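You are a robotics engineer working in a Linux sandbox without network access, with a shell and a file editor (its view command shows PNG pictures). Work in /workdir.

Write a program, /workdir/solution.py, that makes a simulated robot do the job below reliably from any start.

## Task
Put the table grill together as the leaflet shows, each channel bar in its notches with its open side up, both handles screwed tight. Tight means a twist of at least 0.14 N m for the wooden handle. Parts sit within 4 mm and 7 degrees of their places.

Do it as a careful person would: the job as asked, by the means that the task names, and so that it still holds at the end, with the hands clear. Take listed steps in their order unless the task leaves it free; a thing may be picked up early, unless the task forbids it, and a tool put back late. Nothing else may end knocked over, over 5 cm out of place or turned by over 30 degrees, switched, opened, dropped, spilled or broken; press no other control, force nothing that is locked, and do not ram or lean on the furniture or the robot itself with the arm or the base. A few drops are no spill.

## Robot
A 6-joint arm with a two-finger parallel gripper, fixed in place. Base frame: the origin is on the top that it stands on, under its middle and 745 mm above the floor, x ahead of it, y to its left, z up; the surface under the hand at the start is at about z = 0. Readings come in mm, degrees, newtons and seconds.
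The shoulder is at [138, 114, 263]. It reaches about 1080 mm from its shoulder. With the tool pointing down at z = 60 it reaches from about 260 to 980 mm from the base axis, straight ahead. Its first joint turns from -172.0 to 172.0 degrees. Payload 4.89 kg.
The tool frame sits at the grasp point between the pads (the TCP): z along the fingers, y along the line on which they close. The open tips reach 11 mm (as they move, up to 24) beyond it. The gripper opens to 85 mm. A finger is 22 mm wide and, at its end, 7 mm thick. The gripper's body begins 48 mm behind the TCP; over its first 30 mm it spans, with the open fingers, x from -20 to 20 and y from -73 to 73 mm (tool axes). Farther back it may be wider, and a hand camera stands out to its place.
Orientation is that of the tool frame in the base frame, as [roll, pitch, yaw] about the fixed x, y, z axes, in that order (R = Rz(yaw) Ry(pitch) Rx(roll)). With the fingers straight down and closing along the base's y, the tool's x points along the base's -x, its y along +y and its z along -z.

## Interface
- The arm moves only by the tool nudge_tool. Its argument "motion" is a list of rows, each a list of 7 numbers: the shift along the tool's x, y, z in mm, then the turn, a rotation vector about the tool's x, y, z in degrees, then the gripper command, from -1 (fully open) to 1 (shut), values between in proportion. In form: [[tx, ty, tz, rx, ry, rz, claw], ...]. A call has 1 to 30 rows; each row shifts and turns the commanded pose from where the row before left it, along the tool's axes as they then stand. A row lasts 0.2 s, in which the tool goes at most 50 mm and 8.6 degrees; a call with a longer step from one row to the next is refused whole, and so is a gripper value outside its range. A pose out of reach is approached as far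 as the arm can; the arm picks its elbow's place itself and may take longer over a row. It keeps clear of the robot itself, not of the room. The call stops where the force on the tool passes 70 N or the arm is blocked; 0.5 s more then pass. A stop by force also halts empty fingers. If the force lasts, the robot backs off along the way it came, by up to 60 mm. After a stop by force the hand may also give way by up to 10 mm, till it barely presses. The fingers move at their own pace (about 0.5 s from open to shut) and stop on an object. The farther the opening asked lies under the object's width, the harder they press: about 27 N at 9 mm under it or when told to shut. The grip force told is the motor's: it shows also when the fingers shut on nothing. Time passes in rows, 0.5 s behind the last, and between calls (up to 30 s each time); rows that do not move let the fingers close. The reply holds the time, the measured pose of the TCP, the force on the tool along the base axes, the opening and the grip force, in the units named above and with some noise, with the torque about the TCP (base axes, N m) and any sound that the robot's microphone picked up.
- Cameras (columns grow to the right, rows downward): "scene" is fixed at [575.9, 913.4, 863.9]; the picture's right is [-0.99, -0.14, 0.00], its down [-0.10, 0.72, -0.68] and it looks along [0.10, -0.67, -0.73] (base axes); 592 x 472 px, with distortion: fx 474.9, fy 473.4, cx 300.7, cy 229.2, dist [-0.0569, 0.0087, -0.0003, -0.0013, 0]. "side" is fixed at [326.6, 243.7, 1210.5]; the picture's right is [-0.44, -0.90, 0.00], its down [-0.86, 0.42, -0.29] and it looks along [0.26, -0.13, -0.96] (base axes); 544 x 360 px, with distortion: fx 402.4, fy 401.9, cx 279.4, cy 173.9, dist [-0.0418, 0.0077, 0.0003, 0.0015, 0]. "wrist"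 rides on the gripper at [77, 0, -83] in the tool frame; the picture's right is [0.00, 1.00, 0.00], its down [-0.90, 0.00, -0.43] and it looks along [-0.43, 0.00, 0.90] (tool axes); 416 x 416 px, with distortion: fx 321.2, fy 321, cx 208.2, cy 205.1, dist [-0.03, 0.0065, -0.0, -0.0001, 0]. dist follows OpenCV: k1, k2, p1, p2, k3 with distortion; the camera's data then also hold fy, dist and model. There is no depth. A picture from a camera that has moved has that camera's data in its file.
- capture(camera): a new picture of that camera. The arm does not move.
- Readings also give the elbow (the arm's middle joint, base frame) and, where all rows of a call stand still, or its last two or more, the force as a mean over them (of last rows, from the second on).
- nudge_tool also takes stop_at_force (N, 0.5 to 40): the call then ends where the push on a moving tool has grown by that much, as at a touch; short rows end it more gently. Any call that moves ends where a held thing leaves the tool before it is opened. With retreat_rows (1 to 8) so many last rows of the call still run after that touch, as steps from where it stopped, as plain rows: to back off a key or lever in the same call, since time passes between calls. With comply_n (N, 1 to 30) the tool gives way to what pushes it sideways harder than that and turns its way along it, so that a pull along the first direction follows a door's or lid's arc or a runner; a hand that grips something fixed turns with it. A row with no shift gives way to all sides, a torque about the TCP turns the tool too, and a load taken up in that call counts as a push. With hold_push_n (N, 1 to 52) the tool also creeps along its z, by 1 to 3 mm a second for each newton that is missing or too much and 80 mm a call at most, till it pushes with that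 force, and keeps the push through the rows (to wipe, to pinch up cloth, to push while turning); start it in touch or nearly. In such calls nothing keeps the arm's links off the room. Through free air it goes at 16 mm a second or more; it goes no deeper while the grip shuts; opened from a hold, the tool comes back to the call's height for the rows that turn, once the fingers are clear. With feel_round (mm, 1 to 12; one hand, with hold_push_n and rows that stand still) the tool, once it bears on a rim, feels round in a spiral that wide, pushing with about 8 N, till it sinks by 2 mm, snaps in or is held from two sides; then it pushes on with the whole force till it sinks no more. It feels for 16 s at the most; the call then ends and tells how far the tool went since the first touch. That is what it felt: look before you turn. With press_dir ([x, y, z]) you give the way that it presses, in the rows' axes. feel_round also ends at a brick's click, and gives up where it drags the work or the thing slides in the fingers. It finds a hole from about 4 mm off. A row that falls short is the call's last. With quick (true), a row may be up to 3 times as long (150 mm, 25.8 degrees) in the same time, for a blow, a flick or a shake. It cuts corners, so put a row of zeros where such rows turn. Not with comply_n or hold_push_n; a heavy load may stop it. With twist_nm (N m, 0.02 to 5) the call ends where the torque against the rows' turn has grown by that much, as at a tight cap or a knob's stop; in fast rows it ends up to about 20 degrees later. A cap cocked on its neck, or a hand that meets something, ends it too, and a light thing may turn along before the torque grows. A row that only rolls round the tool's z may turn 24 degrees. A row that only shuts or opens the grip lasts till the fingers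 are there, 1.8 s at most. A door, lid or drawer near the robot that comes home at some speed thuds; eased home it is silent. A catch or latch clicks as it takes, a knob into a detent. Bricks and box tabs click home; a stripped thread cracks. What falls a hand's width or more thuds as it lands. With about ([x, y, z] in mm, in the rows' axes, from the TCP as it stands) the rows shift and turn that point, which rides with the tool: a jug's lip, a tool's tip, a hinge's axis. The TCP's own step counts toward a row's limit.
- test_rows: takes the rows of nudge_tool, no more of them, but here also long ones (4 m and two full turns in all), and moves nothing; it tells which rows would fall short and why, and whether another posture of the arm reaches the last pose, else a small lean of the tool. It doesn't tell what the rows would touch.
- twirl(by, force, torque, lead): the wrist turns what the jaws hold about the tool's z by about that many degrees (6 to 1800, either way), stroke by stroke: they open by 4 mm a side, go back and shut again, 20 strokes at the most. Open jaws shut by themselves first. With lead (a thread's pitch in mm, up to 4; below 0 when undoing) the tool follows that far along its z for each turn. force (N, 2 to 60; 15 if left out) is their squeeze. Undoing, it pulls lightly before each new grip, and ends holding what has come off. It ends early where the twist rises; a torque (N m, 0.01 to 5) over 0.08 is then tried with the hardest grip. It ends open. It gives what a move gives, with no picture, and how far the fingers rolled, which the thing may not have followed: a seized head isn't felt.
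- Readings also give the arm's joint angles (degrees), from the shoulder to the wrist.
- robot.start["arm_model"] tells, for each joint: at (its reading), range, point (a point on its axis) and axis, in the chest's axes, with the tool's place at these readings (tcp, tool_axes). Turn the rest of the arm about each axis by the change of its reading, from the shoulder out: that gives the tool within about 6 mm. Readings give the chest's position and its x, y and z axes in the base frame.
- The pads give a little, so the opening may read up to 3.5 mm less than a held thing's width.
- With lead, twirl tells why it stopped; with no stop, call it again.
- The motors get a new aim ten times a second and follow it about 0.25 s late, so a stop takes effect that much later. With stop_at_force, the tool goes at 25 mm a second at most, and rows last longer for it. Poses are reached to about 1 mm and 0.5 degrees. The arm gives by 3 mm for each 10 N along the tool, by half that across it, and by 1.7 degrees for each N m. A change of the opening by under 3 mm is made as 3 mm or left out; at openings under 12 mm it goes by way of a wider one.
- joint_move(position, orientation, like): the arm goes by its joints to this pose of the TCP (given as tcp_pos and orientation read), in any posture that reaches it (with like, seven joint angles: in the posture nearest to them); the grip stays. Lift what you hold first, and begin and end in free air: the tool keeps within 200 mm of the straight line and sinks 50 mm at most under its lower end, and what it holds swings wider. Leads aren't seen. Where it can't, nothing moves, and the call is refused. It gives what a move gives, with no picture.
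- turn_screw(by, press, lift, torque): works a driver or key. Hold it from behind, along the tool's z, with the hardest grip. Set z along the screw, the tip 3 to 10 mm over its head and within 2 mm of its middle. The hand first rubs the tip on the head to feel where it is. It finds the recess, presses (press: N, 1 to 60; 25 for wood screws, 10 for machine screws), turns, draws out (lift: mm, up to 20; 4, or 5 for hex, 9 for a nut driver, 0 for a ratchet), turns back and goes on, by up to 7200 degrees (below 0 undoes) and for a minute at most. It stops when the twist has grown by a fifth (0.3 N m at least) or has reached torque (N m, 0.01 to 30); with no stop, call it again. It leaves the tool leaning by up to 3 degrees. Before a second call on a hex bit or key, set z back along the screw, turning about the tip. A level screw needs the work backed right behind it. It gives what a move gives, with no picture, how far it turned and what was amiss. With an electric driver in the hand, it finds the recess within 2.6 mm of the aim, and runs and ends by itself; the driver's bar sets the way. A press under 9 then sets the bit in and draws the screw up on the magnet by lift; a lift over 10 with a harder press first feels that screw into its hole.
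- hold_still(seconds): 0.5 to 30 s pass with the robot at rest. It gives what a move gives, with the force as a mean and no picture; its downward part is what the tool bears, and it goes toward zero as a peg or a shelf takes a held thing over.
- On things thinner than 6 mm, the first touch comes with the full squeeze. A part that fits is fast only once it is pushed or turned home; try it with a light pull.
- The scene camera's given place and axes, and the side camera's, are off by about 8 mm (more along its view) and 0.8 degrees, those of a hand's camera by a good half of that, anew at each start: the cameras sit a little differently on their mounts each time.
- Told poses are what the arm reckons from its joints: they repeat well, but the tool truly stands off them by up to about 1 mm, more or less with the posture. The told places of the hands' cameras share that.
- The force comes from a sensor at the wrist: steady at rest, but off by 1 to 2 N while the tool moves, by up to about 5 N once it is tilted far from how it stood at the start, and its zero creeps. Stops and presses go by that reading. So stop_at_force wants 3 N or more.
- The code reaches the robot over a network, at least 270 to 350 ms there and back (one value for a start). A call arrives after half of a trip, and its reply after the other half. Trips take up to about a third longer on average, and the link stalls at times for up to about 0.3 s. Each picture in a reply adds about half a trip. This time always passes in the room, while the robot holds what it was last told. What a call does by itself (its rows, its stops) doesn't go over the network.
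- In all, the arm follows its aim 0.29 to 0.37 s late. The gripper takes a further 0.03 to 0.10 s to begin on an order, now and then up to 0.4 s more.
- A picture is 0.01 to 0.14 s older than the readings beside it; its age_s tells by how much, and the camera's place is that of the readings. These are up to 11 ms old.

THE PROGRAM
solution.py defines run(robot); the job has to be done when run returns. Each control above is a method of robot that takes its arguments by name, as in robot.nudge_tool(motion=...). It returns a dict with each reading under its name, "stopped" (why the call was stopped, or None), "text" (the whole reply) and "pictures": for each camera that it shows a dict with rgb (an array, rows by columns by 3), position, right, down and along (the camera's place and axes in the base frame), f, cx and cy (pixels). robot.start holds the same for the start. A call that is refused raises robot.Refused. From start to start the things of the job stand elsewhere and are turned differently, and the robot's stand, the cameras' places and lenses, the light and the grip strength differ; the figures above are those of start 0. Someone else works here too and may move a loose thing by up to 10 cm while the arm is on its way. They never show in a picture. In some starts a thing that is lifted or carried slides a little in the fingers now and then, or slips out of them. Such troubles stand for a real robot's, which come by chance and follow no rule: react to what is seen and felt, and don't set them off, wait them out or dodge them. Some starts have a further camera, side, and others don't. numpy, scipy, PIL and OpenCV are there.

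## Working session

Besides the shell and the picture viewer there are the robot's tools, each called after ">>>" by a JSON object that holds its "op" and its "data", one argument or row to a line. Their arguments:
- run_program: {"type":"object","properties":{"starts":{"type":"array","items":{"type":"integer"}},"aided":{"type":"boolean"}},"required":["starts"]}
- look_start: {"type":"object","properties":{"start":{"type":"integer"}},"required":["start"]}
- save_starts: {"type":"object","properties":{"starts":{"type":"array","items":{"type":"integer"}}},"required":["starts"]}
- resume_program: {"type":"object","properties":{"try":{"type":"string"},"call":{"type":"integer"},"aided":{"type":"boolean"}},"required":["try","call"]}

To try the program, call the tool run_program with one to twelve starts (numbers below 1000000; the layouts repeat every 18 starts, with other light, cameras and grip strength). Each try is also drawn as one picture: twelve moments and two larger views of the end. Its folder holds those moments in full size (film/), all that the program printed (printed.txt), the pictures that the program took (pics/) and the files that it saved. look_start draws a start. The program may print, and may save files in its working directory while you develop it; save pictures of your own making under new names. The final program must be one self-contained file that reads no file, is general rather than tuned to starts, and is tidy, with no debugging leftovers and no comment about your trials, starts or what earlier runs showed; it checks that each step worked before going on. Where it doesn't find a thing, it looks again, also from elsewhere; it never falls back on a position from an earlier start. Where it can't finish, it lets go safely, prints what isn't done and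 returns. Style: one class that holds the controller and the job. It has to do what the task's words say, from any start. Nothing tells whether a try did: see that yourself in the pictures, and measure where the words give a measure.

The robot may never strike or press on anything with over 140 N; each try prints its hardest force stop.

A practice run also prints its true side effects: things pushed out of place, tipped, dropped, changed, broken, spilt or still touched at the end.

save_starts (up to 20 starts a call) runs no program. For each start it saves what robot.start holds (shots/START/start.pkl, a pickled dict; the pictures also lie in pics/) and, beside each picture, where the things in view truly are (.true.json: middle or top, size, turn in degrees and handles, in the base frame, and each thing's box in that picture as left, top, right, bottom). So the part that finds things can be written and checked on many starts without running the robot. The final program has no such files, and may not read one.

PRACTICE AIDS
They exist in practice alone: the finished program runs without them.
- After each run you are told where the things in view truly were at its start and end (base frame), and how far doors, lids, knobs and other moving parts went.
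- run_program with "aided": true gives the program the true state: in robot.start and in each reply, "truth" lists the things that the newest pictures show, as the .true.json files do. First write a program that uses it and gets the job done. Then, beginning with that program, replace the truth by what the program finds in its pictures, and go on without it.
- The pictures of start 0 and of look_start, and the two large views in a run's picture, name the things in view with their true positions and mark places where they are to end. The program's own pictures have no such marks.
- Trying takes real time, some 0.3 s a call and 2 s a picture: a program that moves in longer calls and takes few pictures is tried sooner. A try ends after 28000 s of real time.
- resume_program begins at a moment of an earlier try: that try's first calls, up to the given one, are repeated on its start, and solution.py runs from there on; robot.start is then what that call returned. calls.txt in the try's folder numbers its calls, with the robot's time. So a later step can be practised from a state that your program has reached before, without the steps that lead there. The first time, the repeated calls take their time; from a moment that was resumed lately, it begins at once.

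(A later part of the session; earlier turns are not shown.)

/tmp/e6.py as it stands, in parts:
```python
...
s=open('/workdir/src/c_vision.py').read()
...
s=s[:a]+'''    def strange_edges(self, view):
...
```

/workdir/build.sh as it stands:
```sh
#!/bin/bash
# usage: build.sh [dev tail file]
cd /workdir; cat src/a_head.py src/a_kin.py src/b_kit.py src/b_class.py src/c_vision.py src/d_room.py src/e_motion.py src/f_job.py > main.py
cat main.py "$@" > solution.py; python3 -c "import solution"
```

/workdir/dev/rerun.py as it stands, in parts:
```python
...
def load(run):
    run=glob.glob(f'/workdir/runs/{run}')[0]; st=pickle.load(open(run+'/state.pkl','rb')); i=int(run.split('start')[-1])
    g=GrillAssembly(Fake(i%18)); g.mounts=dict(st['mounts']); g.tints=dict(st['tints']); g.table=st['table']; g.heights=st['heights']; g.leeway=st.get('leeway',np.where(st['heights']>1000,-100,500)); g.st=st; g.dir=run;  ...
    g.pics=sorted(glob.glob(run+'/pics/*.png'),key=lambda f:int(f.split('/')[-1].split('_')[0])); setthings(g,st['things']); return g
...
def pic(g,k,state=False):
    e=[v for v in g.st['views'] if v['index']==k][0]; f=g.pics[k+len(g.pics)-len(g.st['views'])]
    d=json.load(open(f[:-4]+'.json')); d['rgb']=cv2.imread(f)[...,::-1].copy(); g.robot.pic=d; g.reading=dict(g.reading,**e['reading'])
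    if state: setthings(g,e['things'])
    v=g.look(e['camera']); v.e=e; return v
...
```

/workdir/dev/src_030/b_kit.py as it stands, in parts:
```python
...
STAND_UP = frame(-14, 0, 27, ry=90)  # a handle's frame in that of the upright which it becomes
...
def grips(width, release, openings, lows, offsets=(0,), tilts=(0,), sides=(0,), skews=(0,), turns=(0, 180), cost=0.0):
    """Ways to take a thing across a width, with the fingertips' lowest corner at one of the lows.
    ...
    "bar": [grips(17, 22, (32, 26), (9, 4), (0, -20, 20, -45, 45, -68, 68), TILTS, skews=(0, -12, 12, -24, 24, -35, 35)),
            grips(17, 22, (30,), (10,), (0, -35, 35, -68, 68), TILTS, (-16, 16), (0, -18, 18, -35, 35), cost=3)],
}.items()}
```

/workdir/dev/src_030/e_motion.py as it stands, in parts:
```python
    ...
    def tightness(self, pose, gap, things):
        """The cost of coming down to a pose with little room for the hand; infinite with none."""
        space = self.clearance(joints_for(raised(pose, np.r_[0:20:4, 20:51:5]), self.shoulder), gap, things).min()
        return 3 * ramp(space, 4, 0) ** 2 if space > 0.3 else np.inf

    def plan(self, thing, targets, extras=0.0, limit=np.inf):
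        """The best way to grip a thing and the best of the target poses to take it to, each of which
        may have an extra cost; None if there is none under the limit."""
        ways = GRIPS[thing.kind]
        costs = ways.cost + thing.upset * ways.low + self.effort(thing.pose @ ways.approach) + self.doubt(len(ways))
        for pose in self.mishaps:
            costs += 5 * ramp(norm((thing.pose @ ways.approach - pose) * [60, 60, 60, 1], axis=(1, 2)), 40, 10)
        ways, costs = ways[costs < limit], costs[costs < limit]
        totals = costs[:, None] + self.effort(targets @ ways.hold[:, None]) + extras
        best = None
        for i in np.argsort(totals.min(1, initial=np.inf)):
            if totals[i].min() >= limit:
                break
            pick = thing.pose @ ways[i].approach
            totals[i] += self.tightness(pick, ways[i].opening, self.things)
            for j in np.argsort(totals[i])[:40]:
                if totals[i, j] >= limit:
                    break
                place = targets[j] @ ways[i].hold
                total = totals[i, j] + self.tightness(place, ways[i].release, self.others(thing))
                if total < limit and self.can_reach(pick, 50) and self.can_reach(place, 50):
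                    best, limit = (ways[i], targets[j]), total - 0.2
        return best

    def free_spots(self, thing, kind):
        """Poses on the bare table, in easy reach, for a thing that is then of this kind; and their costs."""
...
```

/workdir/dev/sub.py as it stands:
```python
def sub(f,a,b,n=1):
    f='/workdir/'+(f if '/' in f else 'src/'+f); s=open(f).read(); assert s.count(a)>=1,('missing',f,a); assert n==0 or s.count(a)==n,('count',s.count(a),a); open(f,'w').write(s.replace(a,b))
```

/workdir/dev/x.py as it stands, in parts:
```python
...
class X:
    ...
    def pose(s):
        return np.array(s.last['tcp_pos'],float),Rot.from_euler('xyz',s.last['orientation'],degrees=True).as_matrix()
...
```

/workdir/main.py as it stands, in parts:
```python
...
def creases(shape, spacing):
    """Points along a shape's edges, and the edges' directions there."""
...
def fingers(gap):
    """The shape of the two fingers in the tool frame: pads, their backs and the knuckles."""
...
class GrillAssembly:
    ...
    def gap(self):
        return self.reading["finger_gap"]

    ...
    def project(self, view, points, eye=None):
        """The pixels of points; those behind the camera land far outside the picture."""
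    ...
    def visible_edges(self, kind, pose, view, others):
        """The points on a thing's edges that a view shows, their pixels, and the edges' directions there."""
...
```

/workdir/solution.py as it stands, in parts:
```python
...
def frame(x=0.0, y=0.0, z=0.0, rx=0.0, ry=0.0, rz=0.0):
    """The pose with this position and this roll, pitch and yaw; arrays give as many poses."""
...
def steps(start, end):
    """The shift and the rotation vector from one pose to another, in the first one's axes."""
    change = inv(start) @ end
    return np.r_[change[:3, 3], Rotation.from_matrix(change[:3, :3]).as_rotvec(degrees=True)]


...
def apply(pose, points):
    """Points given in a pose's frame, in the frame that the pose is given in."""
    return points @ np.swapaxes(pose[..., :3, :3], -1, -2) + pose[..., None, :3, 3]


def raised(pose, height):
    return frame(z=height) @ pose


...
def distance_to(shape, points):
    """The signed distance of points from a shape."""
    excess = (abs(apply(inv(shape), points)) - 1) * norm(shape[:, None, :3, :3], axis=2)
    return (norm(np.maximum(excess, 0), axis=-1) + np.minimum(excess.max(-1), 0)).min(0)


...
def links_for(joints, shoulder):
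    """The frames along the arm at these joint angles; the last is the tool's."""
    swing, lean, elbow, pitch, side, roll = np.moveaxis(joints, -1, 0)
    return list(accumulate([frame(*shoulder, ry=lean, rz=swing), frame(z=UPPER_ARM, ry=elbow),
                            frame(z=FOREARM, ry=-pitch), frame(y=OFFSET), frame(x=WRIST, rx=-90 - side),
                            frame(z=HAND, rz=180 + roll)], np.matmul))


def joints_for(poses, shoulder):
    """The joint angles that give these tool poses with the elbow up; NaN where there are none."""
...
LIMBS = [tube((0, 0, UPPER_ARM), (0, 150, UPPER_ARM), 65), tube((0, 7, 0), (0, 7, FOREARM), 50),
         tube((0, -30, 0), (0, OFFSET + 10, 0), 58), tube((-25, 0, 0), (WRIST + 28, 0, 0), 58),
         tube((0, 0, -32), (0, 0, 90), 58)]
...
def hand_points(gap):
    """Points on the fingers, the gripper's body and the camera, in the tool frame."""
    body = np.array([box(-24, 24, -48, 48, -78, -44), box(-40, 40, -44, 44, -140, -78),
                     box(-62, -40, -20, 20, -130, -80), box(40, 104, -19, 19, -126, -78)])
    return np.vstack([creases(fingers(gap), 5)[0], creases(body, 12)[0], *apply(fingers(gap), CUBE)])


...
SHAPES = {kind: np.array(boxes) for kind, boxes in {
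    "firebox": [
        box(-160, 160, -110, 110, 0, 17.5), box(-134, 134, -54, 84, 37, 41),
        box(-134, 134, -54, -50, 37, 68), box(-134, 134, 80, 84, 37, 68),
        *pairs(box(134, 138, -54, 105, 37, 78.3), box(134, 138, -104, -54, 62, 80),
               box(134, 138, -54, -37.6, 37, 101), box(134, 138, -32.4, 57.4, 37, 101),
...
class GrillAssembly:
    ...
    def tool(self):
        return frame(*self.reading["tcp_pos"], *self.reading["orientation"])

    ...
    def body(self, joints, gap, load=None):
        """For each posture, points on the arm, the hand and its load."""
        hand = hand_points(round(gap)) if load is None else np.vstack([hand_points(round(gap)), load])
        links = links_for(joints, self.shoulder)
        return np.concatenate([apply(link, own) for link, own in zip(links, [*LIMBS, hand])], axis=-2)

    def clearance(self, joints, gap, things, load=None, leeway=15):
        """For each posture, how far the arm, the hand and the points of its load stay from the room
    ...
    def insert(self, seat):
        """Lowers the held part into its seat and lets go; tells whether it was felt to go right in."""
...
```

View /workdir/v/m.png

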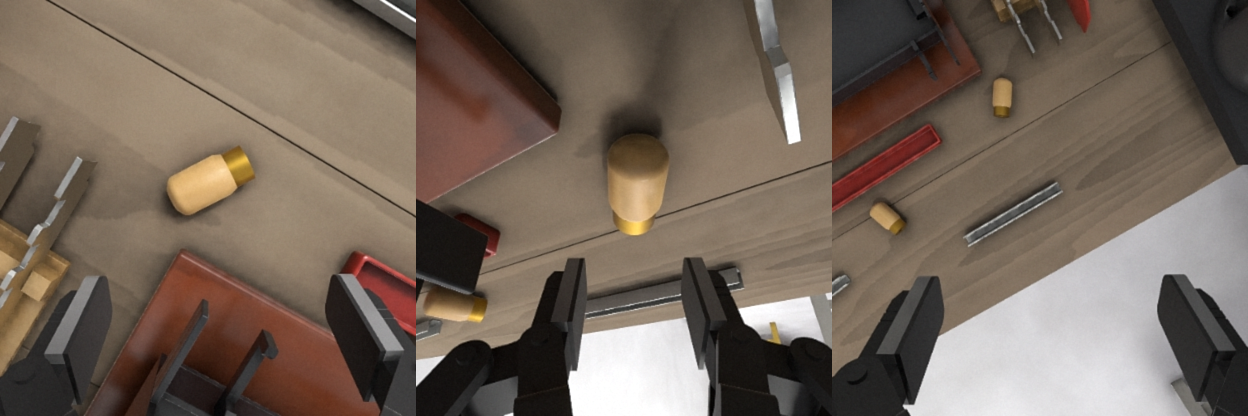

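```bash
cd /workdir && ./build.sh dev/log.py >/dev/null; cp dev/solution_030.py solution.py; cd dev && cat > t21.py <<'E'
from rerun import *
np.set_printoptions(suppress=True,precision=0,linewidth=200)
g=load('027_start69'); v=pic(g,20,True); T=g.tool(); print(T[:3,3],joints_for(T,g.shoulder),g.shoulder)
for dz in(0,-17,-25,-32,-50):
    q=joints_for(raised(T,dz),g.shoulder); L=links_for(q,g.shoulder); print('dz',dz,q)
    for name,link,own in zip(['elbow','fore','w1','w2','w3','hand'],L,[*LIMBS,hand_points(40)]):
        P=apply(link,own); best=[]
        for t in g.things:
            d=distance_to(SHAPES[t.kind],apply(inv(t.pose),P)); best.append((d.min(),t.kind,own[d.argmin()],P[d.argmin()]))
        best.sort(key=lambda b:b[0])
        if name=='hand' or dz==-25: print('  ',name,'origin',link[:3,3],'lowest',P[P[:,2].argmin()],[(round(b[0]),*b[1:]) for b in best[:2]])
E
python3 t21.py; cd ..; md5sum solution.py; python3 - <<'E'
import cv2,numpy as np
ims=[cv2.imread(f) for f in('runs/031_start123/film/04_192s.png','runs/030_start105/film/03_156s.png')]
cv2.imwrite('v/m.png',np.hstack([cv2.resize(i,None,fx=1.5,fy=1.5) for i in ims]))
E
```

```text
[ 380. -130.   80.] [ -65.   10.  148.  140.   65. -127.] [ 60.   0. 263.]
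dz 0 [ -65.   10.  148.  140.   65. -127.]
   hand origin [ 380. -130.   80.] lowest [ 358. -115.   55.] [(16, 'firebox', array([ 17., -49., -28.]), array([ 407., -181.,   95.])), (27, 'handle', array([11., 20., 22.]), array([ 364., -119.,   55.]))]
dz -17 [ -65.   14.  148.  145.   65. -127.]
   hand origin [ 381. -130.   63.] lowest [ 358. -115.   38.] [(3, 'firebox', array([ 10., -49., -28.]), array([ 410., -175.,   82.])), (11, 'handle', array([11., 20., 22.]), array([ 364., -119.,   38.]))]
dz -25 [ -65.   16.  148.  147.   65. -127.]
   elbow origin [ 60.   0. 263.] lowest [ 114. -117.  608.] [(537, 'shield', array([ 29.,  75., 367.]), array([182., -86., 608.])), (558, 'firebox', array([ 46., 150., 379.]), array([259., -72., 615.]))]
   fore origin [ 109. -107.  672.] lowest [ 156. -190.  245.] [(170, 'shield', array([  0.,  29., 437.]), array([ 185., -201.,  251.])), (224, 'rail', array([  0.,  29., 437.]), array([ 185., -201.,  251.]))]
   w1 origin [ 154. -202.  294.] lowest [ 130. -223.  237.] [(153, 'shield', array([ 26.,  74., -52.]), array([ 225., -179.,  237.])), (189, 'firebox', array([ 39., 163., -39.]), array([ 312., -156.,  245.]))]
   w2 origin [ 275. -146.  294.] lowest [ 330. -265.  199.] [(119, 'firebox', array([152.,  24., -47.]), array([ 352., -254.,  204.])), (137, 'shield', array([128., -26., -52.]), array([ 297., -254.,  206.]))]
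   w3 origin [ 315. -232.  264.] lowest [ 341. -201.  129.] [(60, 'firebox', array([ 39., -19., 129.]), array([ 382., -206.,  149.])), (89, 'rail', array([ 19.,  39., 129.]), array([ 324., -205.,  131.]))]
   hand origin [ 380. -130.   55.] lowest [ 358. -115.   30.] [(3, 'firebox', array([ 10., -49., -28.]), array([ 410., -175.,   74.])), (6, 'handle', array([11., 20., 22.]), array([ 364., -119.,   30.]))]
dz -32 [ -65.   18.  149.  149.   65. -127.]
   hand origin [ 380. -130.   48.] lowest [ 358. -115.   23.] [(3, 'firebox', array([ 10., -49., -28.]), array([ 410., -175.,   67.])), (6, 'handle', array([11., 20., 22.]), array([ 364., -119.,   23.]))]
dz -50 [ -65.   22.  149.  154.   65. -127.]
   hand origin [ 380. -130.   30.] lowest [ 358. -115.    5.] [(3, 'firebox', array([ 17., -65., -65.]), array([ 410., -205.,   78.])), (3, 'rail', array([104.,   5., -78.]), array([ 308., -237.,   45.]))]
202ee67f0a5bc3e6595b37f7571d45d2  solution.py
```

View /workdir/v/m.png

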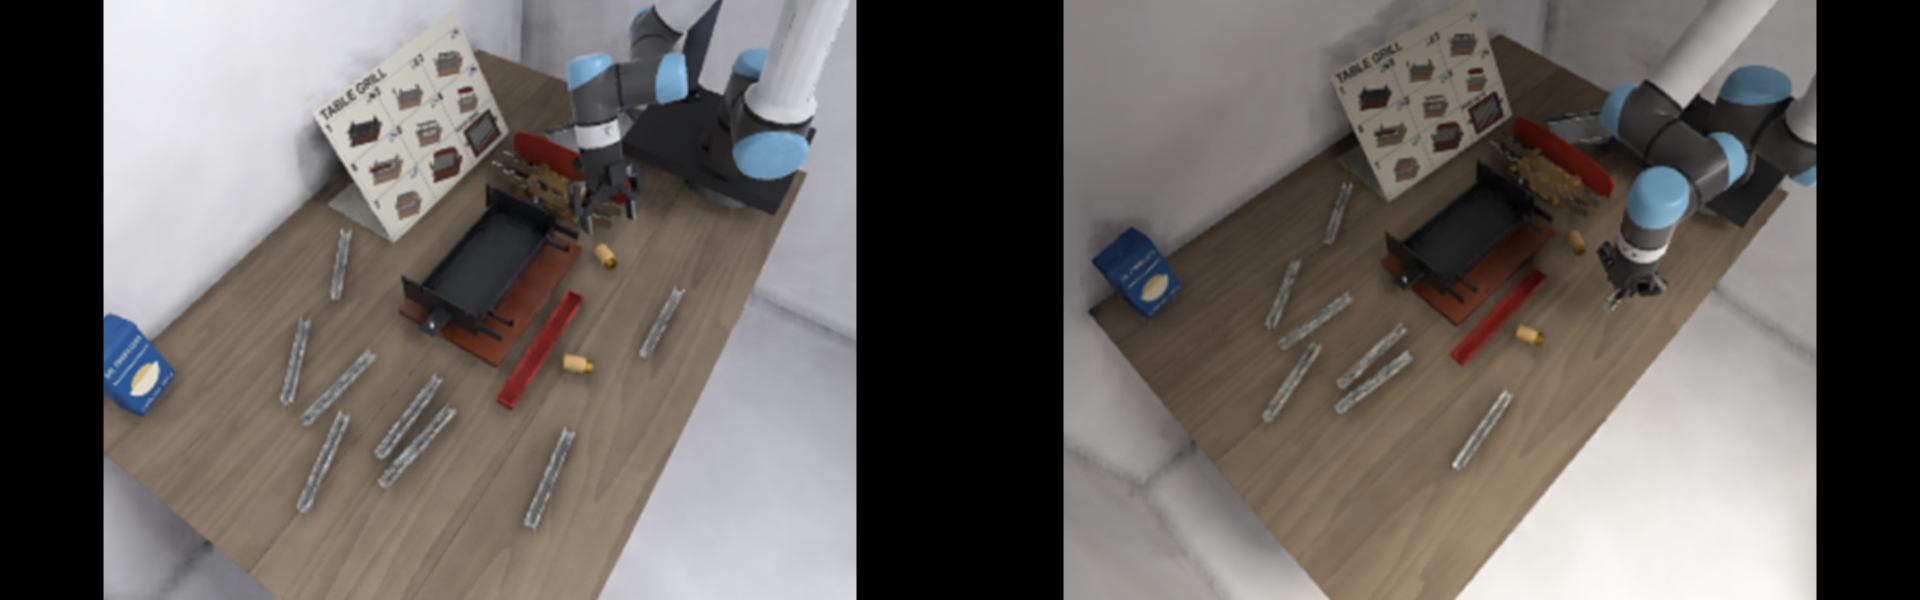

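```bash
cd /workdir/dev && cat > t22.py <<'E'
from rerun import *
g=load('027_start69'); out=[]
for k,c in((19,(200,335)),(20,(60,260)),(20,(100,350))):
    v=pic(g,k,True); S=5; im=cv2.resize((255*(v.lens['rgb'][...,::-1]/255)**0.6).astype(np.uint8),None,fx=S,fy=S,interpolation=cv2.INTER_CUBIC)
    _,px,_=g.visible_edges('firebox',g.firebox.pose,v,np.zeros((0,4,4)))
    for p in px: cv2.circle(im,tuple(np.rint((p+.5)*S).astype(int)),2,(0,255,0),-1)
    for p in g.project(v,apply(g.tool(),creases(fingers(g.gap()),2)[0])): cv2.circle(im,tuple(np.rint((p+.5)*S).astype(int)),1,(0,255,255),-1)
    out.append(np.pad(im,((400,400),(400,400),(0,0)))[c[1]*S+80:c[1]*S+720,c[0]*S+80:c[0]*S+720])
cv2.imwrite('/workdir/v/m.png',np.hstack(out))
E
python3 t22.py
```

```text
(no output)
```

View /workdir/v/m.png

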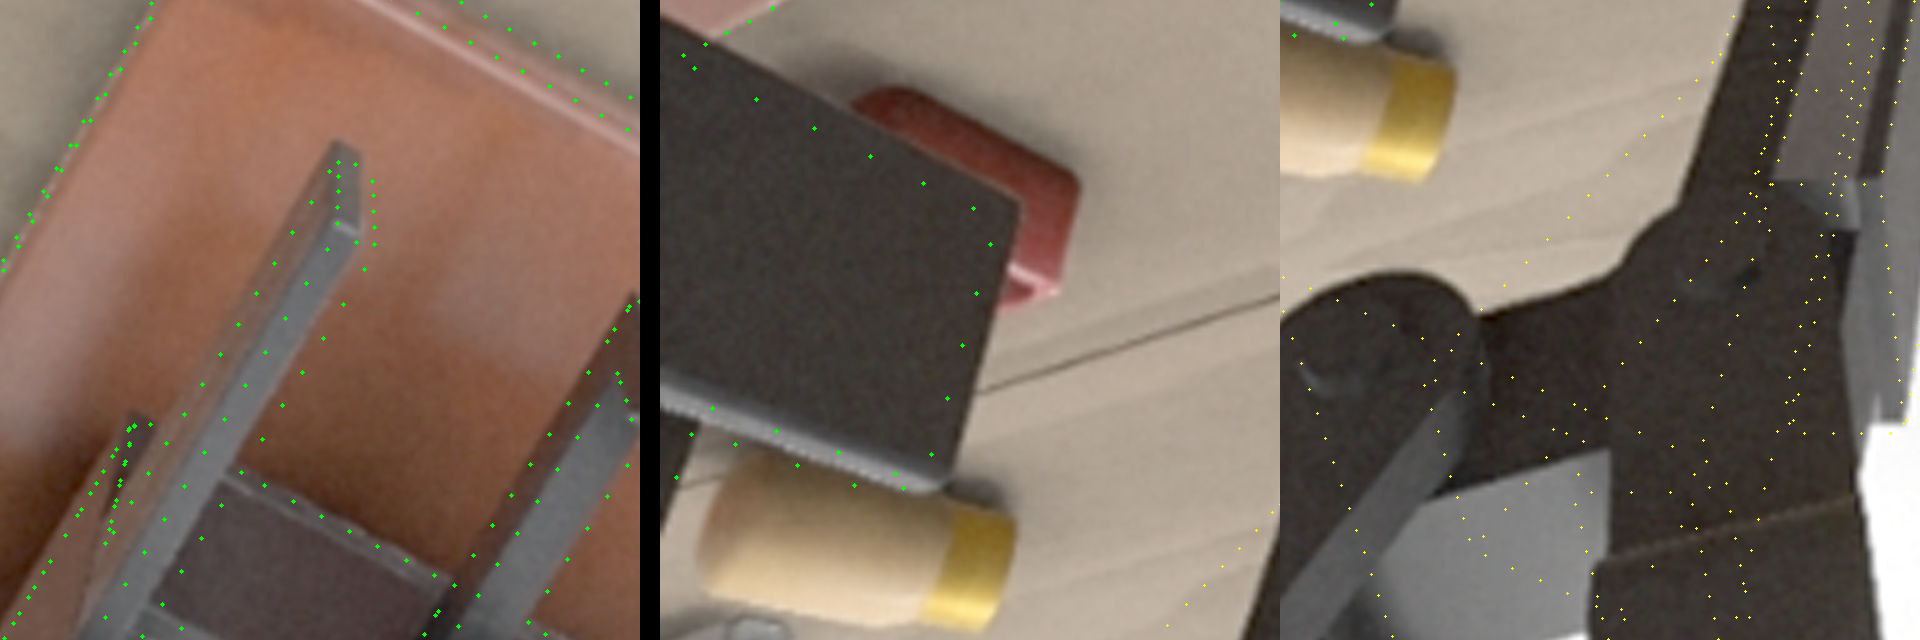

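```bash
cd /workdir && cat > /tmp/e1.py <<'E'
import sys; sys.path.insert(0,'/workdir/dev')
from sub import sub
sub('e_motion.py','''            totals[i] += self.tightness(pick, ways[i].opening, self.things)
''','''            totals[i] += self.tightness(pick, ways[i].opening, self.things)
            if thing.base is None:  # the knuckles give the firebox a wider berth where they can
                totals[i] += min(4, self.tightness(pick, ways[i].opening + 12, [self.firebox]))
''')
sub('b_kit.py','''            grips(17, 22, (30,)''','''            grips(17, 22, (30,)''')
E
python3 /tmp/e1.py; ./build.sh dev/log.py; cp dev/solution_030.py solution.py; awk 'length>125 {print FILENAME": "FNR": "length}' src/*.py; cd dev; cat > t23.py <<'E'
from rerun import *
np.set_printoptions(suppress=True,precision=0,linewidth=200)
g=load('027_start69'); v=pic(g,20,True); g.can_reach=lambda *a:True
h=min([t for t in g.things if t.kind=='handle'],key=lambda t:norm(t.pose[:2,3]-(386,-120))); P0=h.pose
for d in([0,0,0],[2,0,0],[-2,0,0],[0,2,0],[0,-2,0],[0,0,4],[0,0,-4]):
    h.pose=P0@frame(d[0],d[1],rz=d[2]); s,c=g.free_spots(h,'upright'); w,T=g.plan(h,s@STAND_UP,c); pick=h.pose@w.approach
    q=joints_for(raised(pick,np.r_[0:51:2]),g.shoulder); B=g.body(q,w.opening).reshape(-1,3)
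    print(d,'tilt',round(np.degrees(np.arcsin(w.hold[2,0]))),'open',w.opening,steps(w.hold,w.approach)[3:],'firebox',distance_to(SHAPES['firebox'],apply(inv(g.firebox.pose),B)).min().round(1),'all',g.clearance(q,w.opening,g.things).min().round(1))
E
OMP_NUM_THREADS=1 python3 t23.py; cd ..; OMP_NUM_THREADS=1 timeout 500 python3 dev/kin.py 0-17 2>&1 | tail -20 | cut -c1-150
```

```text
src/d_room.py: 21: 130
src/e_motion.py: 65: 130
src/e_motion.py: 80: 126
src/f_job.py: 15: 127
src/f_job.py: 29: 127
src/f_job.py: 92: 131
src/f_job.py: 277: 129
src/f_job.py: 280: 139
src/f_job.py: 339: 126
[0, 0, 0] tilt 45 open 54 [-11.   0.  11.] firebox 7.1 all 2.9
[2, 0, 0] tilt 45 open 54 [-11.   0.  11.] firebox 6.1 all 4.8
[-2, 0, 0] tilt 45 open 54 [-11.   0.  11.] firebox 5.6 all 1.1
[0, 2, 0] tilt 45 open 54 [-11.   0.  11.] firebox 8.1 all 3.9
[0, -2, 0] tilt 45 open 54 [-11.   0.  11.] firebox 5.5 all 2.8
[0, 0, 4] tilt 45 open 46 [-11.   0.  11.] firebox 5.6 all 2.3
[0, 0, -4] tilt 45 open 54 [-11.   0.  11.] firebox 6.4 all 3.9
Traceback (most recent call last):
  File "/workdir/dev/kin.py", line 26, in <module>
    class Blind(S.Logged):
                ^^^^^^^^
AttributeError: module 'solution' has no attribute 'Logged'
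```

```bash
cd /workdir && md5sum solution.py dev/solution_030.py && wc -l solution.py src/*.py && diff -r src dev/src_030; cat build.sh
```

```text
202ee67f0a5bc3e6595b37f7571d45d2  solution.py
202ee67f0a5bc3e6595b37f7571d45d2  dev/solution_030.py
  1273 solution.py
   125 src/a_head.py
    75 src/a_kin.py
    52 src/b_class.py
   106 src/b_kit.py
   260 src/c_vision.py
    76 src/d_room.py
   164 src/e_motion.py
   417 src/f_job.py
  2548 total
diff -r src/e_motion.py dev/src_030/e_motion.py
140,141d139
<             if thing.base is None:  # the knuckles give the firebox a wider berth where they can
<                 totals[i] += min(4, self.tightness(pick, ways[i].opening + 12, [self.firebox]))
#!/bin/bash
# usage: build.sh [dev tail file]
cd /workdir; cat src/a_head.py src/a_kin.py src/b_kit.py src/b_class.py src/c_vision.py src/d_room.py src/e_motion.py src/f_job.py > main.py
cat main.py "$@" > solution.py; python3 -c "import solution"
```

```bash
cd /workdir && sed -n 1,420p solution.py
```

```text
"""Puts the table grill together in the leaflet's order.

The parts are found by colour and placed by fitting their edges in the hand camera's pictures.
Lengths are in mm and angles in degrees. A pose is a 4 x 4 matrix in the base frame. A part's own
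frame has its origin under its middle, x along its length and z up.
"""

from contextlib import suppress
from functools import lru_cache, partial
from itertools import accumulate, pairwise, product
from types import SimpleNamespace

import cv2
import numpy as np
from numpy.linalg import inv, norm
from scipy.ndimage import gaussian_filter, gaussian_filter1d
from scipy.spatial.transform import Rotation


# ---------------------------------------------------------------------------------------- geometry

def frame(x=0.0, y=0.0, z=0.0, rx=0.0, ry=0.0, rz=0.0):
    """The pose with this position and this roll, pitch and yaw; arrays give as many poses."""
    values = np.stack(np.broadcast_arrays(x, y, z, rx, ry, rz), -1)
    rows = values.reshape(-1, 6)
    poses = np.tile(np.eye(4), (len(rows), 1, 1))
    poses[:, :3, :3] = Rotation.from_euler("xyz", rows[:, 3:], degrees=True).as_matrix()
    poses[:, :3, 3] = rows[:, :3]
    return poses.reshape(*values.shape[:-1], 4, 4)


def steps(start, end):
    """The shift and the rotation vector from one pose to another, in the first one's axes."""
    change = inv(start) @ end
    return np.r_[change[:3, 3], Rotation.from_matrix(change[:3, :3]).as_rotvec(degrees=True)]


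def stepped(start, step):
    """The pose that a shift and a rotation vector lead to."""
    change = np.eye(4)
    change[:3] = np.c_[Rotation.from_rotvec(step[3:], degrees=True).as_matrix(), step[:3]]
    return start @ change


def apply(pose, points):
    """Points given in a pose's frame, in the frame that the pose is given in."""
    return points @ np.swapaxes(pose[..., :3, :3], -1, -2) + pose[..., None, :3, 3]


def raised(pose, height):
    return frame(z=height) @ pose


def heading(pose):
    return np.degrees(np.arctan2(pose[1, 0], pose[0, 0]))


def distance(first, second):
    return norm(first[..., :3, 3] - second[..., :3, 3], axis=-1)


def combinations(*choices):
    """One array for each list of choices; together they run through every combination."""
    return np.array(list(product(*choices)), float).T


def ramp(value, low, high):
    return np.clip((value - low) / (high - low), 0, 1)


# A shape is a union of boxes, each a matrix that maps the cube with these corners onto the box.
CUBE = np.array(list(product((-1.0, 1.0), repeat=3)))


def box(x0, x1, y0, y1, z0, z1):
    middle = frame((x0 + x1) / 2, (y0 + y1) / 2, (z0 + z1) / 2)
    return middle @ np.diag([(x1 - x0) / 2, (y1 - y0) / 2, (z1 - z0) / 2, 1])


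def slab(start, end, depth, width):
    """A box whose upper face runs between two (x, z) points."""
    dx, dz = np.subtract(end, start)
    slope = frame(start[0], 0, start[1], ry=-np.degrees(np.arctan2(dz, dx)))
    return slope @ box(0, np.hypot(dx, dz), -width / 2, width / 2, -depth, 0)


def pairs(*boxes):
    """The boxes and their mirror images along x."""
    return [np.diag([side, 1, 1, 1]) @ one for one in boxes for side in (1, -1)]


def tray(length, width, wall, height):
    x, y = length / 2, width / 2
    return [box(-x, x, -y, y, 0, wall), *pairs(box(x - wall, x, -y, y, 0, height)),
            box(-x, x, y - wall, y, 0, height), box(-x, x, -y, wall - y, 0, height)]


def distance_to(shape, points):
    """The signed distance of points from a shape."""
    excess = (abs(apply(inv(shape), points)) - 1) * norm(shape[:, None, :3, :3], axis=2)
    return (norm(np.maximum(excess, 0), axis=-1) + np.minimum(excess.max(-1), 0)).min(0)


def hidden_by(shape, eye, points):
    """Which points lie behind a shape as seen from the eye."""
    eyes = apply(inv(shape), eye[None])
    rays = apply(inv(shape), points) - eyes + 1e-9
    limit = 1 - 0.25 / norm(shape[:, None, :3, :3], axis=2)
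    near, far = (-limit - eyes) / rays, (limit - eyes) / rays
    enter, leave = np.minimum(near, far).max(-1), np.maximum(near, far).min(-1)
    return ((enter < leave) & (enter < 1) & (leave > 0)).any(0)


def creases(shape, spacing):
    """Points along a shape's edges, and the edges' directions there."""
    points, directions = [], []
    for one, turn, (a, b) in product(shape, range(3), CUBE[:4, 1:]):
        along, first, second = np.roll(one[:3, :3].T, turn, axis=0)
        count = int(np.ceil(2 * norm(along) / spacing))
        line = one[:3, 3] + a * first + b * second + np.outer((2 * np.arange(count) + 1) / count - 1, along)
        around = [0.1 * (i * first / norm(first) + j * second / norm(second)) for i, j in CUBE[:4, 1:]]
        filled = sum(distance_to(shape, line + side) < 0 for side in around)
        points.append(line[filled % 2 == 1])
        directions.append(np.tile(along / norm(along), (len(points[-1]), 1)))
    return np.vstack(points), np.vstack(directions)


# ----------------------------------------------------------------------------------------- the arm

UPPER_ARM, FOREARM, OFFSET, WRIST, HAND = 425.0, 392.0, 134.0, 100.0, 242.0
JOINT_LIMITS = np.array([[-108, -35, 14, -60, 20, -172], [108, 105, 157.5, 265, 150, 172]])
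JOINT_COMFORT = np.array([[-92, -8, 35, 40, 50, -150], [85, 90, 146, 200, 130, 150]])
JOINT_SWEEP = np.array([16, 14, 9, 6, 5, 3])  # the farthest that anything moves for one degree


def links_for(joints, shoulder):
    """The frames along the arm at these joint angles; the last is the tool's."""
    swing, lean, elbow, pitch, side, roll = np.moveaxis(joints, -1, 0)
    return list(accumulate([frame(*shoulder, ry=lean, rz=swing), frame(z=UPPER_ARM, ry=elbow),
                            frame(z=FOREARM, ry=-pitch), frame(y=OFFSET), frame(x=WRIST, rx=-90 - side),
                            frame(z=HAND, rz=180 + roll)], np.matmul))


def joints_for(poses, shoulder):
    """The joint angles that give these tool poses with the elbow up; NaN where there are none."""
    x, _, z, tcp = np.moveaxis(poses[..., :3, :], -1, 0)
    wrist = tcp - HAND * z - shoulder
    with np.errstate(invalid="ignore", divide="ignore"):
        swing = np.arctan2(wrist[..., 1], wrist[..., 0]) - np.arcsin(OFFSET / norm(wrist[..., :2], axis=-1))
        ahead = np.stack([np.cos(swing), np.sin(swing), 0 * swing], -1)
        left = np.cross([0, 0, 1], ahead)
        link = np.cross(z, left) / norm(np.cross(z, left), axis=-1, keepdims=True)
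        out, up = np.vecdot(wrist - WRIST * link, ahead), (wrist - WRIST * link)[..., 2]
        elbow = np.arccos(np.minimum((out ** 2 + up ** 2 - UPPER_ARM ** 2 - FOREARM ** 2) / (2 * UPPER_ARM * FOREARM), 1))
        lean = np.arctan2(out, up) - np.arctan2(FOREARM * np.sin(elbow), UPPER_ARM + FOREARM * np.cos(elbow))
        pitch = lean + elbow + np.arctan2(link[..., 2], np.vecdot(link, ahead))
        roll = np.arctan2(np.vecdot(np.cross(x, link), z), -np.vecdot(x, link))
        return np.degrees(np.stack([swing, lean, elbow, pitch, np.arccos(np.vecdot(z, left)), roll], -1))


def strain(joints):
    """How near a posture is to the joints' limits: 0 when at ease, infinite beyond them."""
    shares = ((joints[..., None, :] - JOINT_COMFORT) / (JOINT_LIMITS - JOINT_COMFORT)).max(-2)
    return np.where(shares.max(-1) < 1, (np.maximum(shares, 0) ** 2).sum(-1), np.inf)


def tube(start, end, radius):
    """Points on a row of balls."""
    spokes = np.array([spoke for spoke in product(range(-2, 3), repeat=3) if 2 in np.abs(spoke)])
    middles = np.linspace(start, end, 2 + int(norm(np.subtract(end, start)) / 40))
    return (middles[:, None] + radius * spokes / norm(spokes, axis=1, keepdims=True)).reshape(-1, 3)


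# Points a safe way out from the elbow, the forearm and the three wrist links, each in its own frame.
LIMBS = [tube((0, 0, UPPER_ARM), (0, 150, UPPER_ARM), 65), tube((0, 7, 0), (0, 7, FOREARM), 50),
         tube((0, -30, 0), (0, OFFSET + 10, 0), 58), tube((-25, 0, 0), (WRIST + 28, 0, 0), 58),
         tube((0, 0, -32), (0, 0, 90), 58)]


def fingertip(gap):
    """How far the fingertips reach beyond the TCP."""
    return np.interp(gap, [16, 30, 50, 85], [24.3, 23.5, 20.8, 11.3])


def fingers(gap):
    """The shape of the two fingers in the tool frame: pads, their backs and the knuckles."""
    inner, tip = gap / 2, fingertip(gap)
    return frame(rz=90) @ np.array(pairs(
        box(inner, inner + 7.5, -11, 11, tip - 37.5, tip),
        box(inner + 7.5, inner + 13.5, -7.5, 7.5, tip - 55, tip - 9),
        slab((inner + 13.5, tip - 22), (inner + 24, tip - 48), 12, 15),
        slab((inner + 29, tip - 50), (max(inner + 30, 68), -72), 28, 35)))


@lru_cache
def hand_points(gap):
    """Points on the fingers, the gripper's body and the camera, in the tool frame."""
    body = np.array([box(-24, 24, -48, 48, -78, -44), box(-40, 40, -44, 44, -140, -78),
                     box(-62, -40, -20, 20, -130, -80), box(40, 104, -19, 19, -126, -78)])
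    return np.vstack([creases(fingers(gap), 5)[0], creases(body, 12)[0], *apply(fingers(gap), CUBE)])


# ----------------------------------------------------------------------------------------- the kit

# A "handle" lies on its side with its brass end towards +x; an "upright" is one stood on that end.
SHAPES = {kind: np.array(boxes) for kind, boxes in {
    "firebox": [
        box(-160, 160, -110, 110, 0, 17.5), box(-134, 134, -54, 84, 37, 41),
        box(-134, 134, -54, -50, 37, 68), box(-134, 134, 80, 84, 37, 68),
        *pairs(box(134, 138, -54, 105, 37, 78.3), box(134, 138, -104, -54, 62, 80),
               box(134, 138, -54, -37.6, 37, 101), box(134, 138, -32.4, 57.4, 37, 101),
               box(134, 138, 57.4, 105, 37, 83), box(134, 138, 62.6, 91.4, 37, 101),
               box(134, 138, 96.6, 105, 37, 101), box(138, 194, -3, 29, 61, 65), box(174, 182, 9, 17, 65, 76),
               box(97, 103, -106, -54, 61, 67.5), box(97, 103, -106, -100, 61, 77.5),
               box(97, 103, -66, -60, 61, 77.5))],
    "rack": [box(-75, 75, -60, 60, 0, 8.5),
             *pairs(*[box(52, 68, max(y - 17.5, -60), min(y + 17.5, 60), 8.5, 23.5) for y in (-63, -21, 21, 63)])],
    "handle": [box(-27, 13, -14, 14, 0, 28), box(13, 27, -11.5, 11.5, 2.5, 25.5)],
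    "upright": [box(-11.5, 11.5, -11.5, 11.5, 0, 14), box(-14, 14, -14, 14, 14, 54)],
    "pan": [*tray(230, 100, 2, 23), box(-20, 20, -3, 3, 0, 42)],
    "gutter": tray(267, 32, 3, 18),
    "rail": [box(-133.3, 133.3, -2, 2, 0, 8), box(-149, 149, -2, 2, 8, 24), *pairs(box(122, 149, -2, 2, 24, 34)),
             *[box(x - 6, x + 6, -2, 2, 24, 34) for x in range(-96, 97, 32)]],
    "shield": [box(-133.3, 133.3, -2, 2, 0, 8), box(-149, 149, -2, 2, 8, 50),
               *pairs(slab((0, 81), (80, 78), 40, 4), slab((80, 78), (135, 67.5), 40, 4),
                      slab((135, 67.5), (149, 50), 20, 4))],
    "bar": [box(-85, 85, -6.8, 6.8, 0, 1.7), box(-85, 85, 6.8, 8.5, 1.7, 16), box(-85, 85, -8.5, -6.8, 1.7, 16)],
}.items()}
EDGES = {kind: creases(shape, 4) for kind, shape in SHAPES.items()}
EXTENTS = {kind: apply(shape, CUBE).max((0, 1)) for kind, shape in SHAPES.items()}  # half length, half width, height
TURNS = {"firebox": [0], "rack": [0], "handle": [0], "upright": range(0, 360, 30)}  # others look alike end for end
STAND_UP = frame(-14, 0, 27, ry=90)  # a handle's frame in that of the upright which it becomes
ON_END = frame(8, 0, 85, ry=-90) @ frame(rz=np.array([0, 180]))  # a bar's frame when it stands on either end
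NEXT_SIDE = frame(0, 8, 8, rx=90)  # the frame that a bar gets once it lies on its next side

# The leaflet's steps, each with its part's seat in the firebox's frame (y towards the back).
STEPS = [("right handle", "upright", frame(178, 13, 66)), ("left handle", "upright", frame(-178, 13, 66)),
         ("ember pan", "pan", frame(0, 15, 40.5)), ("grease gutter", "gutter", frame(0, -83, 67.5)),
         ("front rail", "rail", frame(0, -35, 70.3)), ("rear rail", "rail", frame(0, 60, 75)),
         ("wind shield", "shield", frame(0, 94, 75)),
         *[(f"channel bar {i + 1}", "bar", frame(32 * i - 112, 0, 96, ry=-2.8, rz=90)) for i in range(8)]]
RACK_SLOTS = [("rail", frame(0, -42, 8.5)), ("rail", frame(0, 0, 8.5)), ("shield", frame(0, 42, 8.5))]

# How each thing looks from above: (colour, height, x0, x1, y0, y1, weight). A negative weight marks
# a patch beside the thing, where that colour should be missing.
GREY, RED, WOOD, BRASS, TABLE = range(5)


def rim(colour, z, x, y, gap, width, weight):
    """Four patches round a rectangle."""
    return [(colour, z, *patch, weight / 4) for patch in (
        (-x, x, y + gap, y + gap + width), (-x, x, -y - gap - width, -y - gap),
        (x + gap, x + gap + width, -y, y), (-x - gap - width, -x - gap, -y, y))]


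LOOKS = {
    "firebox": [(GREY, 55, -130, 130, -48, 78, 0.4), (RED, 17, -158, 158, -108, -60, 0.4),
                (RED, 17, 140, 158, -108, 108, 0.1), (RED, 17, -158, -140, -108, 108, 0.1),
                *rim(RED, 17, 160, 110, 4, 20, -0.6), *rim(GREY, 17, 160, 110, 4, 40, -0.2)],
    "rack": [(WOOD, 12, -73, 73, -58, 34, 0.8), *rim(WOOD, 12, 75, 60, 3, 15, -0.8),
             (RED, 70, -140, 140, 38, 46, 0.4), (RED, 70, -140, 140, -46, -38, -0.2)],
    "pan": [(GREY, 12, -113, 113, -48, 48, 1), *rim(GREY, 12, 115, 50, 3, 15, -1)],
    "gutter": [(RED, 10, -132, 132, -15, 15, 1), *rim(RED, 10, 134, 16, 3, 12, -1.2)],
    "bar": [(GREY, 10, -84, 84, -7, 7, 1), *rim(GREY, 10, 85, 9, 2.5, 8, -1.3)],
    "handle": [(WOOD, 14, -26, 26, -12, 12, 0.8), (BRASS, 14, 14, 26, -10, 10, 0.2),
               (BRASS, 14, -26, 10, -10, 10, -0.2), *rim(WOOD, 14, 27, 14, 2, 8, -1)],
    "upright": [(WOOD, 50, -10, 10, -10, 10, 1), *rim(WOOD, 50, 10, 10, 5, 8, -1)],
}


def variants(kind, pose):
    """The poses in which a thing would lie just as it does in this one."""
    return pose @ frame(rz=np.array(TURNS.get(kind, [0, 180])))


def grips(width, release, openings, lows, offsets=(0,), tilts=(0,), sides=(0,), skews=(0,), turns=(0, 180), cost=0.0):
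    """Ways to take a thing across a width, with the fingertips' lowest corner at one of the lows.

    A positive tilt raises the camera. A hand that comes leaning to the side or skewed turns the thing
    square as it shuts, so its pose on the approach differs from the one in which it then holds."""
    ways = np.zeros(np.prod([len(c) for c in (openings, lows, offsets, tilts, sides, skews, turns)]), [
        ("approach", float, (4, 4)), ("hold", float, (4, 4)), ("width", float), ("opening", int),
        ("release", int), ("low", float), ("cost", float)]).view(np.recarray)
    opening, low, x, tilt, side, skew, turn = combinations(openings, lows, offsets, tilts, sides, skews, turns)
    aim = frame(z=low + 11 * abs(np.sin(np.radians(tilt))), ry=-tilt, rz=turn) @ frame(z=fingertip(width), rx=180)
    ways.approach, ways.hold = frame(x, rx=side, rz=skew) @ aim, frame(x) @ aim
    ways.width, ways.release, ways.low = width, release, low
    ways.opening = opening + width / np.cos(np.radians(skew)) - width + 22 * abs(np.tan(np.radians(skew)))
    ways.cost = (cost + ((x - offsets[0]) / 40) ** 2 + (side / 8) ** 2 + (skew / 12) ** 2
                 + abs(low - lows[0]) / 6 + abs(opening - openings[0]) / 8)
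    return ways


TILTS = (0, -10, 10, -20, 20, -30, 30, 38, 45, 52, 58)
GRIPS = {kind: np.concatenate(ways).view(np.recarray) for kind, ways in {
    "handle": [grips(28, 46, (48, 40), (4,), tilts=(*TILTS, -35, 64), skews=(0, -15, 15, -30, 30)),
               grips(54, 62, (68,), (4,), tilts=TILTS, turns=(90, 270), cost=2)],
    "upright": [grips(28, 40, (50, 42), (20,), turns=range(0, 360, 30))],
    "pan": [grips(6, 18, (26,), (25,), tilts=TILTS, skews=(0, -15, 15, -30, 30)),
            grips(40, 50, (56,), (25,), tilts=TILTS, turns=(90, 270), cost=2)],
    "gutter": [grips(32, 39, (48, 42), (4,), (0, -25, 25, -50, 50), TILTS, skews=(0, -15, 15))],
    "rail": [grips(4, 13, (16, 13), (14, 17, 20, 22), (0,), TILTS, (0, -3, 3))],
    "shield": [grips(4, 14, (20,), (50,), (0,), TILTS)],
    "bar": [grips(17, 22, (32, 26), (9, 4), (0, -20, 20, -45, 45, -68, 68), TILTS, skews=(0, -12, 12, -24, 24, -35, 35)),
            grips(17, 22, (30,), (10,), (0, -35, 35, -68, 68), TILTS, (-16, 16), (0, -18, 18, -35, 35), cost=3)],
}.items()}


# ----------------------------------------------------------------------------------------- the job

CELL, ROOM = 10, 1400  # the room's chart: the size of a cell, and how far it reaches from the shoulder
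TALLEST = 280  # nothing on the table is taken to be higher
SWING = 20  # how far a held part may have turned between the pads
ATTEMPTS = 20
SURE = 0.6  # the least colour score that counts as a find
STRAY = 0.3  # the least score of a bar that lies loose on the grill
CLEAR_EDGES, SHARP_EDGES = 0.3, 0.38  # the agreement of edges that shows a thing, and that which leaves no doubt
HANDLES = ("handle", "upright")
DIRECT = {"upright": np.inf, "pan": np.inf, "gutter": 9, "rail": np.inf, "shield": np.inf, "bar": 7}


class GrillAssembly:
    """Holds what is known of the room, moves the arm and does the leaflet's steps.

    A thing has a kind, a pose, the base that it stands on (None for the table) and, once it is in
    place, its seat. A bar is upset if its open side is not up. A step that goes wrong raises RuntimeError."""

    def __init__(self, robot):
        self.robot, self.reading, self.failures = robot, robot.start, (RuntimeError, robot.Refused)
        self.shoulder = np.add(robot.start["chest position"], robot.start["arm_model"]["point"][0])
        self.claw = 1 - 2 * min(self.gap(), 85) / 85
        self.mounts = {camera: np.eye(4) for camera in robot.start["pictures"]}
        self.camera = inv(self.tool()) @ self.pose_of(robot.start["pictures"]["wrist"])
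        self.tints = {}
        self.floor = self.grid(self.shoulder, ROOM, CELL)
        self.table = self.leeway = self.heights = self.firebox = self.held = None
        self.things, self.mishaps = [], []
        self.lost, self.setbacks, self.random = True, 0, np.random.default_rng(0)

    def tool(self):
        return frame(*self.reading["tcp_pos"], *self.reading["orientation"])

    def gap(self):
        return self.reading["finger_gap"]

    def others(self, thing):
        return [other for other in self.things if other is not thing]

    def add(self, kind, pose, base=None):
        self.things.append(SimpleNamespace(kind=kind, pose=pose, base=base, home=None, seat=None, upset=False))
        return self.things[-1]

    def relocate(self, thing, pose):
        """Notes a thing's new pose; what stands on it goes along."""
        change = pose @ inv(thing.pose)
        for other in self.things:
            if other is thing or other.base is thing:
                other.pose = change @ other.pose

    # ------------------------------------------------------------------------------------- seeing

    @staticmethod
    def pose_of(picture):
        pose = frame(*picture["position"])
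        pose[:3, :3] = Rotation.from_matrix(np.transpose([picture[k] for k in ("right", "down", "along")])).as_matrix()
        return pose

    def look(self, camera="wrist"):
        """A new picture with its camera's data."""
        picture = self.robot.capture(camera=camera)["pictures"][camera]
        logs = np.log(cv2.GaussianBlur(picture["rgb"].astype(np.float32), (0, 0), 0.7) + 8)
        shades = np.dstack([logs[..., 1], logs[..., 0] - logs[..., 1], logs[..., 1] - logs[..., 2]])
        view = SimpleNamespace(camera=camera, told=self.pose_of(picture), lens=picture, shades=shades,
                               clear=np.ones(logs.shape[:2], np.uint8))
        if camera == "wrist":
            view.clear = self.unhidden(view, self.tool() @ fingers(self.gap()), 14)
        view.inner = cv2.erode(view.clear, np.ones((7, 7), np.uint8), borderValue=0)
        return view

    def eye(self, view):
        """The true pose of a view's camera, as far as its mount is known."""
        return view.told @ self.mounts[view.camera]

    def project(self, view, points, eye=None):
        """The pixels of points; those behind the camera land far outside the picture."""
        local = apply(inv(self.eye(view) if eye is None else eye), points)
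        x, y = np.moveaxis(np.clip(local[..., :2] / np.maximum(local[..., 2:], 1e-3), -3, 3), -1, 0)
        lens, square = view.lens, x * x + y * y
        k1, k2, p1, p2 = lens["dist"][:4]
        gain = 1 + k1 * np.minimum(square, 1.5) + k2 * np.minimum(square, 1.5) ** 2
        return np.stack([lens["f"] * (x * gain + 2 * p1 * x * y + p2 * (square + 2 * x * x)) + lens["cx"],
                         lens["fy"] * (y * gain + 2 * p2 * x * y + p1 * (square + 2 * y * y)) + lens["cy"]], -1)

    def unhidden(self, view, shape, margin):
        """The mask of a view's pixels that neither the fingers nor this shape cover."""
        covered = np.zeros_like(view.clear)
        for one in shape:
            points = apply(one, CUBE)
            points = (points[:, None] + points[None]).reshape(-1, 3) / 2
            points = points[apply(inv(self.eye(view)), points)[:, 2] > 15]
            if len(points):
                cv2.fillConvexPoly(covered, cv2.convexHull(self.project(view, points).astype(np.int32)), 1)
        return view.clear & ~cv2.dilate(covered, np.ones((2 * margin + 1,) * 2, np.uint8))

    @staticmethod
    def sample(image, pixels, method=cv2.INTER_LINEAR):
        return cv2.remap(image, pixels.astype(np.float32), None, method)

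    def learn_tint(self, views):
        """Finds the table's hue in one camera: that of the warmest large area in the arm's reach."""
        floor = self.grid((self.shoulder[0], self.shoulder[1]), 850, 10)
        hues = np.vstack([self.sample(view.shades, self.project(view, floor), cv2.INTER_NEAREST)[
            self.sample(view.clear, self.project(view, floor), cv2.INTER_NEAREST) > 0] for view in views])[:, 1:]
        tint = hues[np.argsort(hues.sum(1))[int(0.7 * len(hues)):int(0.85 * len(hues))]].mean(0)
        for _ in range(4):
            tint = np.median(hues[norm(hues - tint, axis=1) < 0.08], axis=0)
        self.tints[views[0].camera] = tint

    def colours(self, view):
        """How much each pixel is grey, red, wood, brass or table, from 0 to 1."""
```

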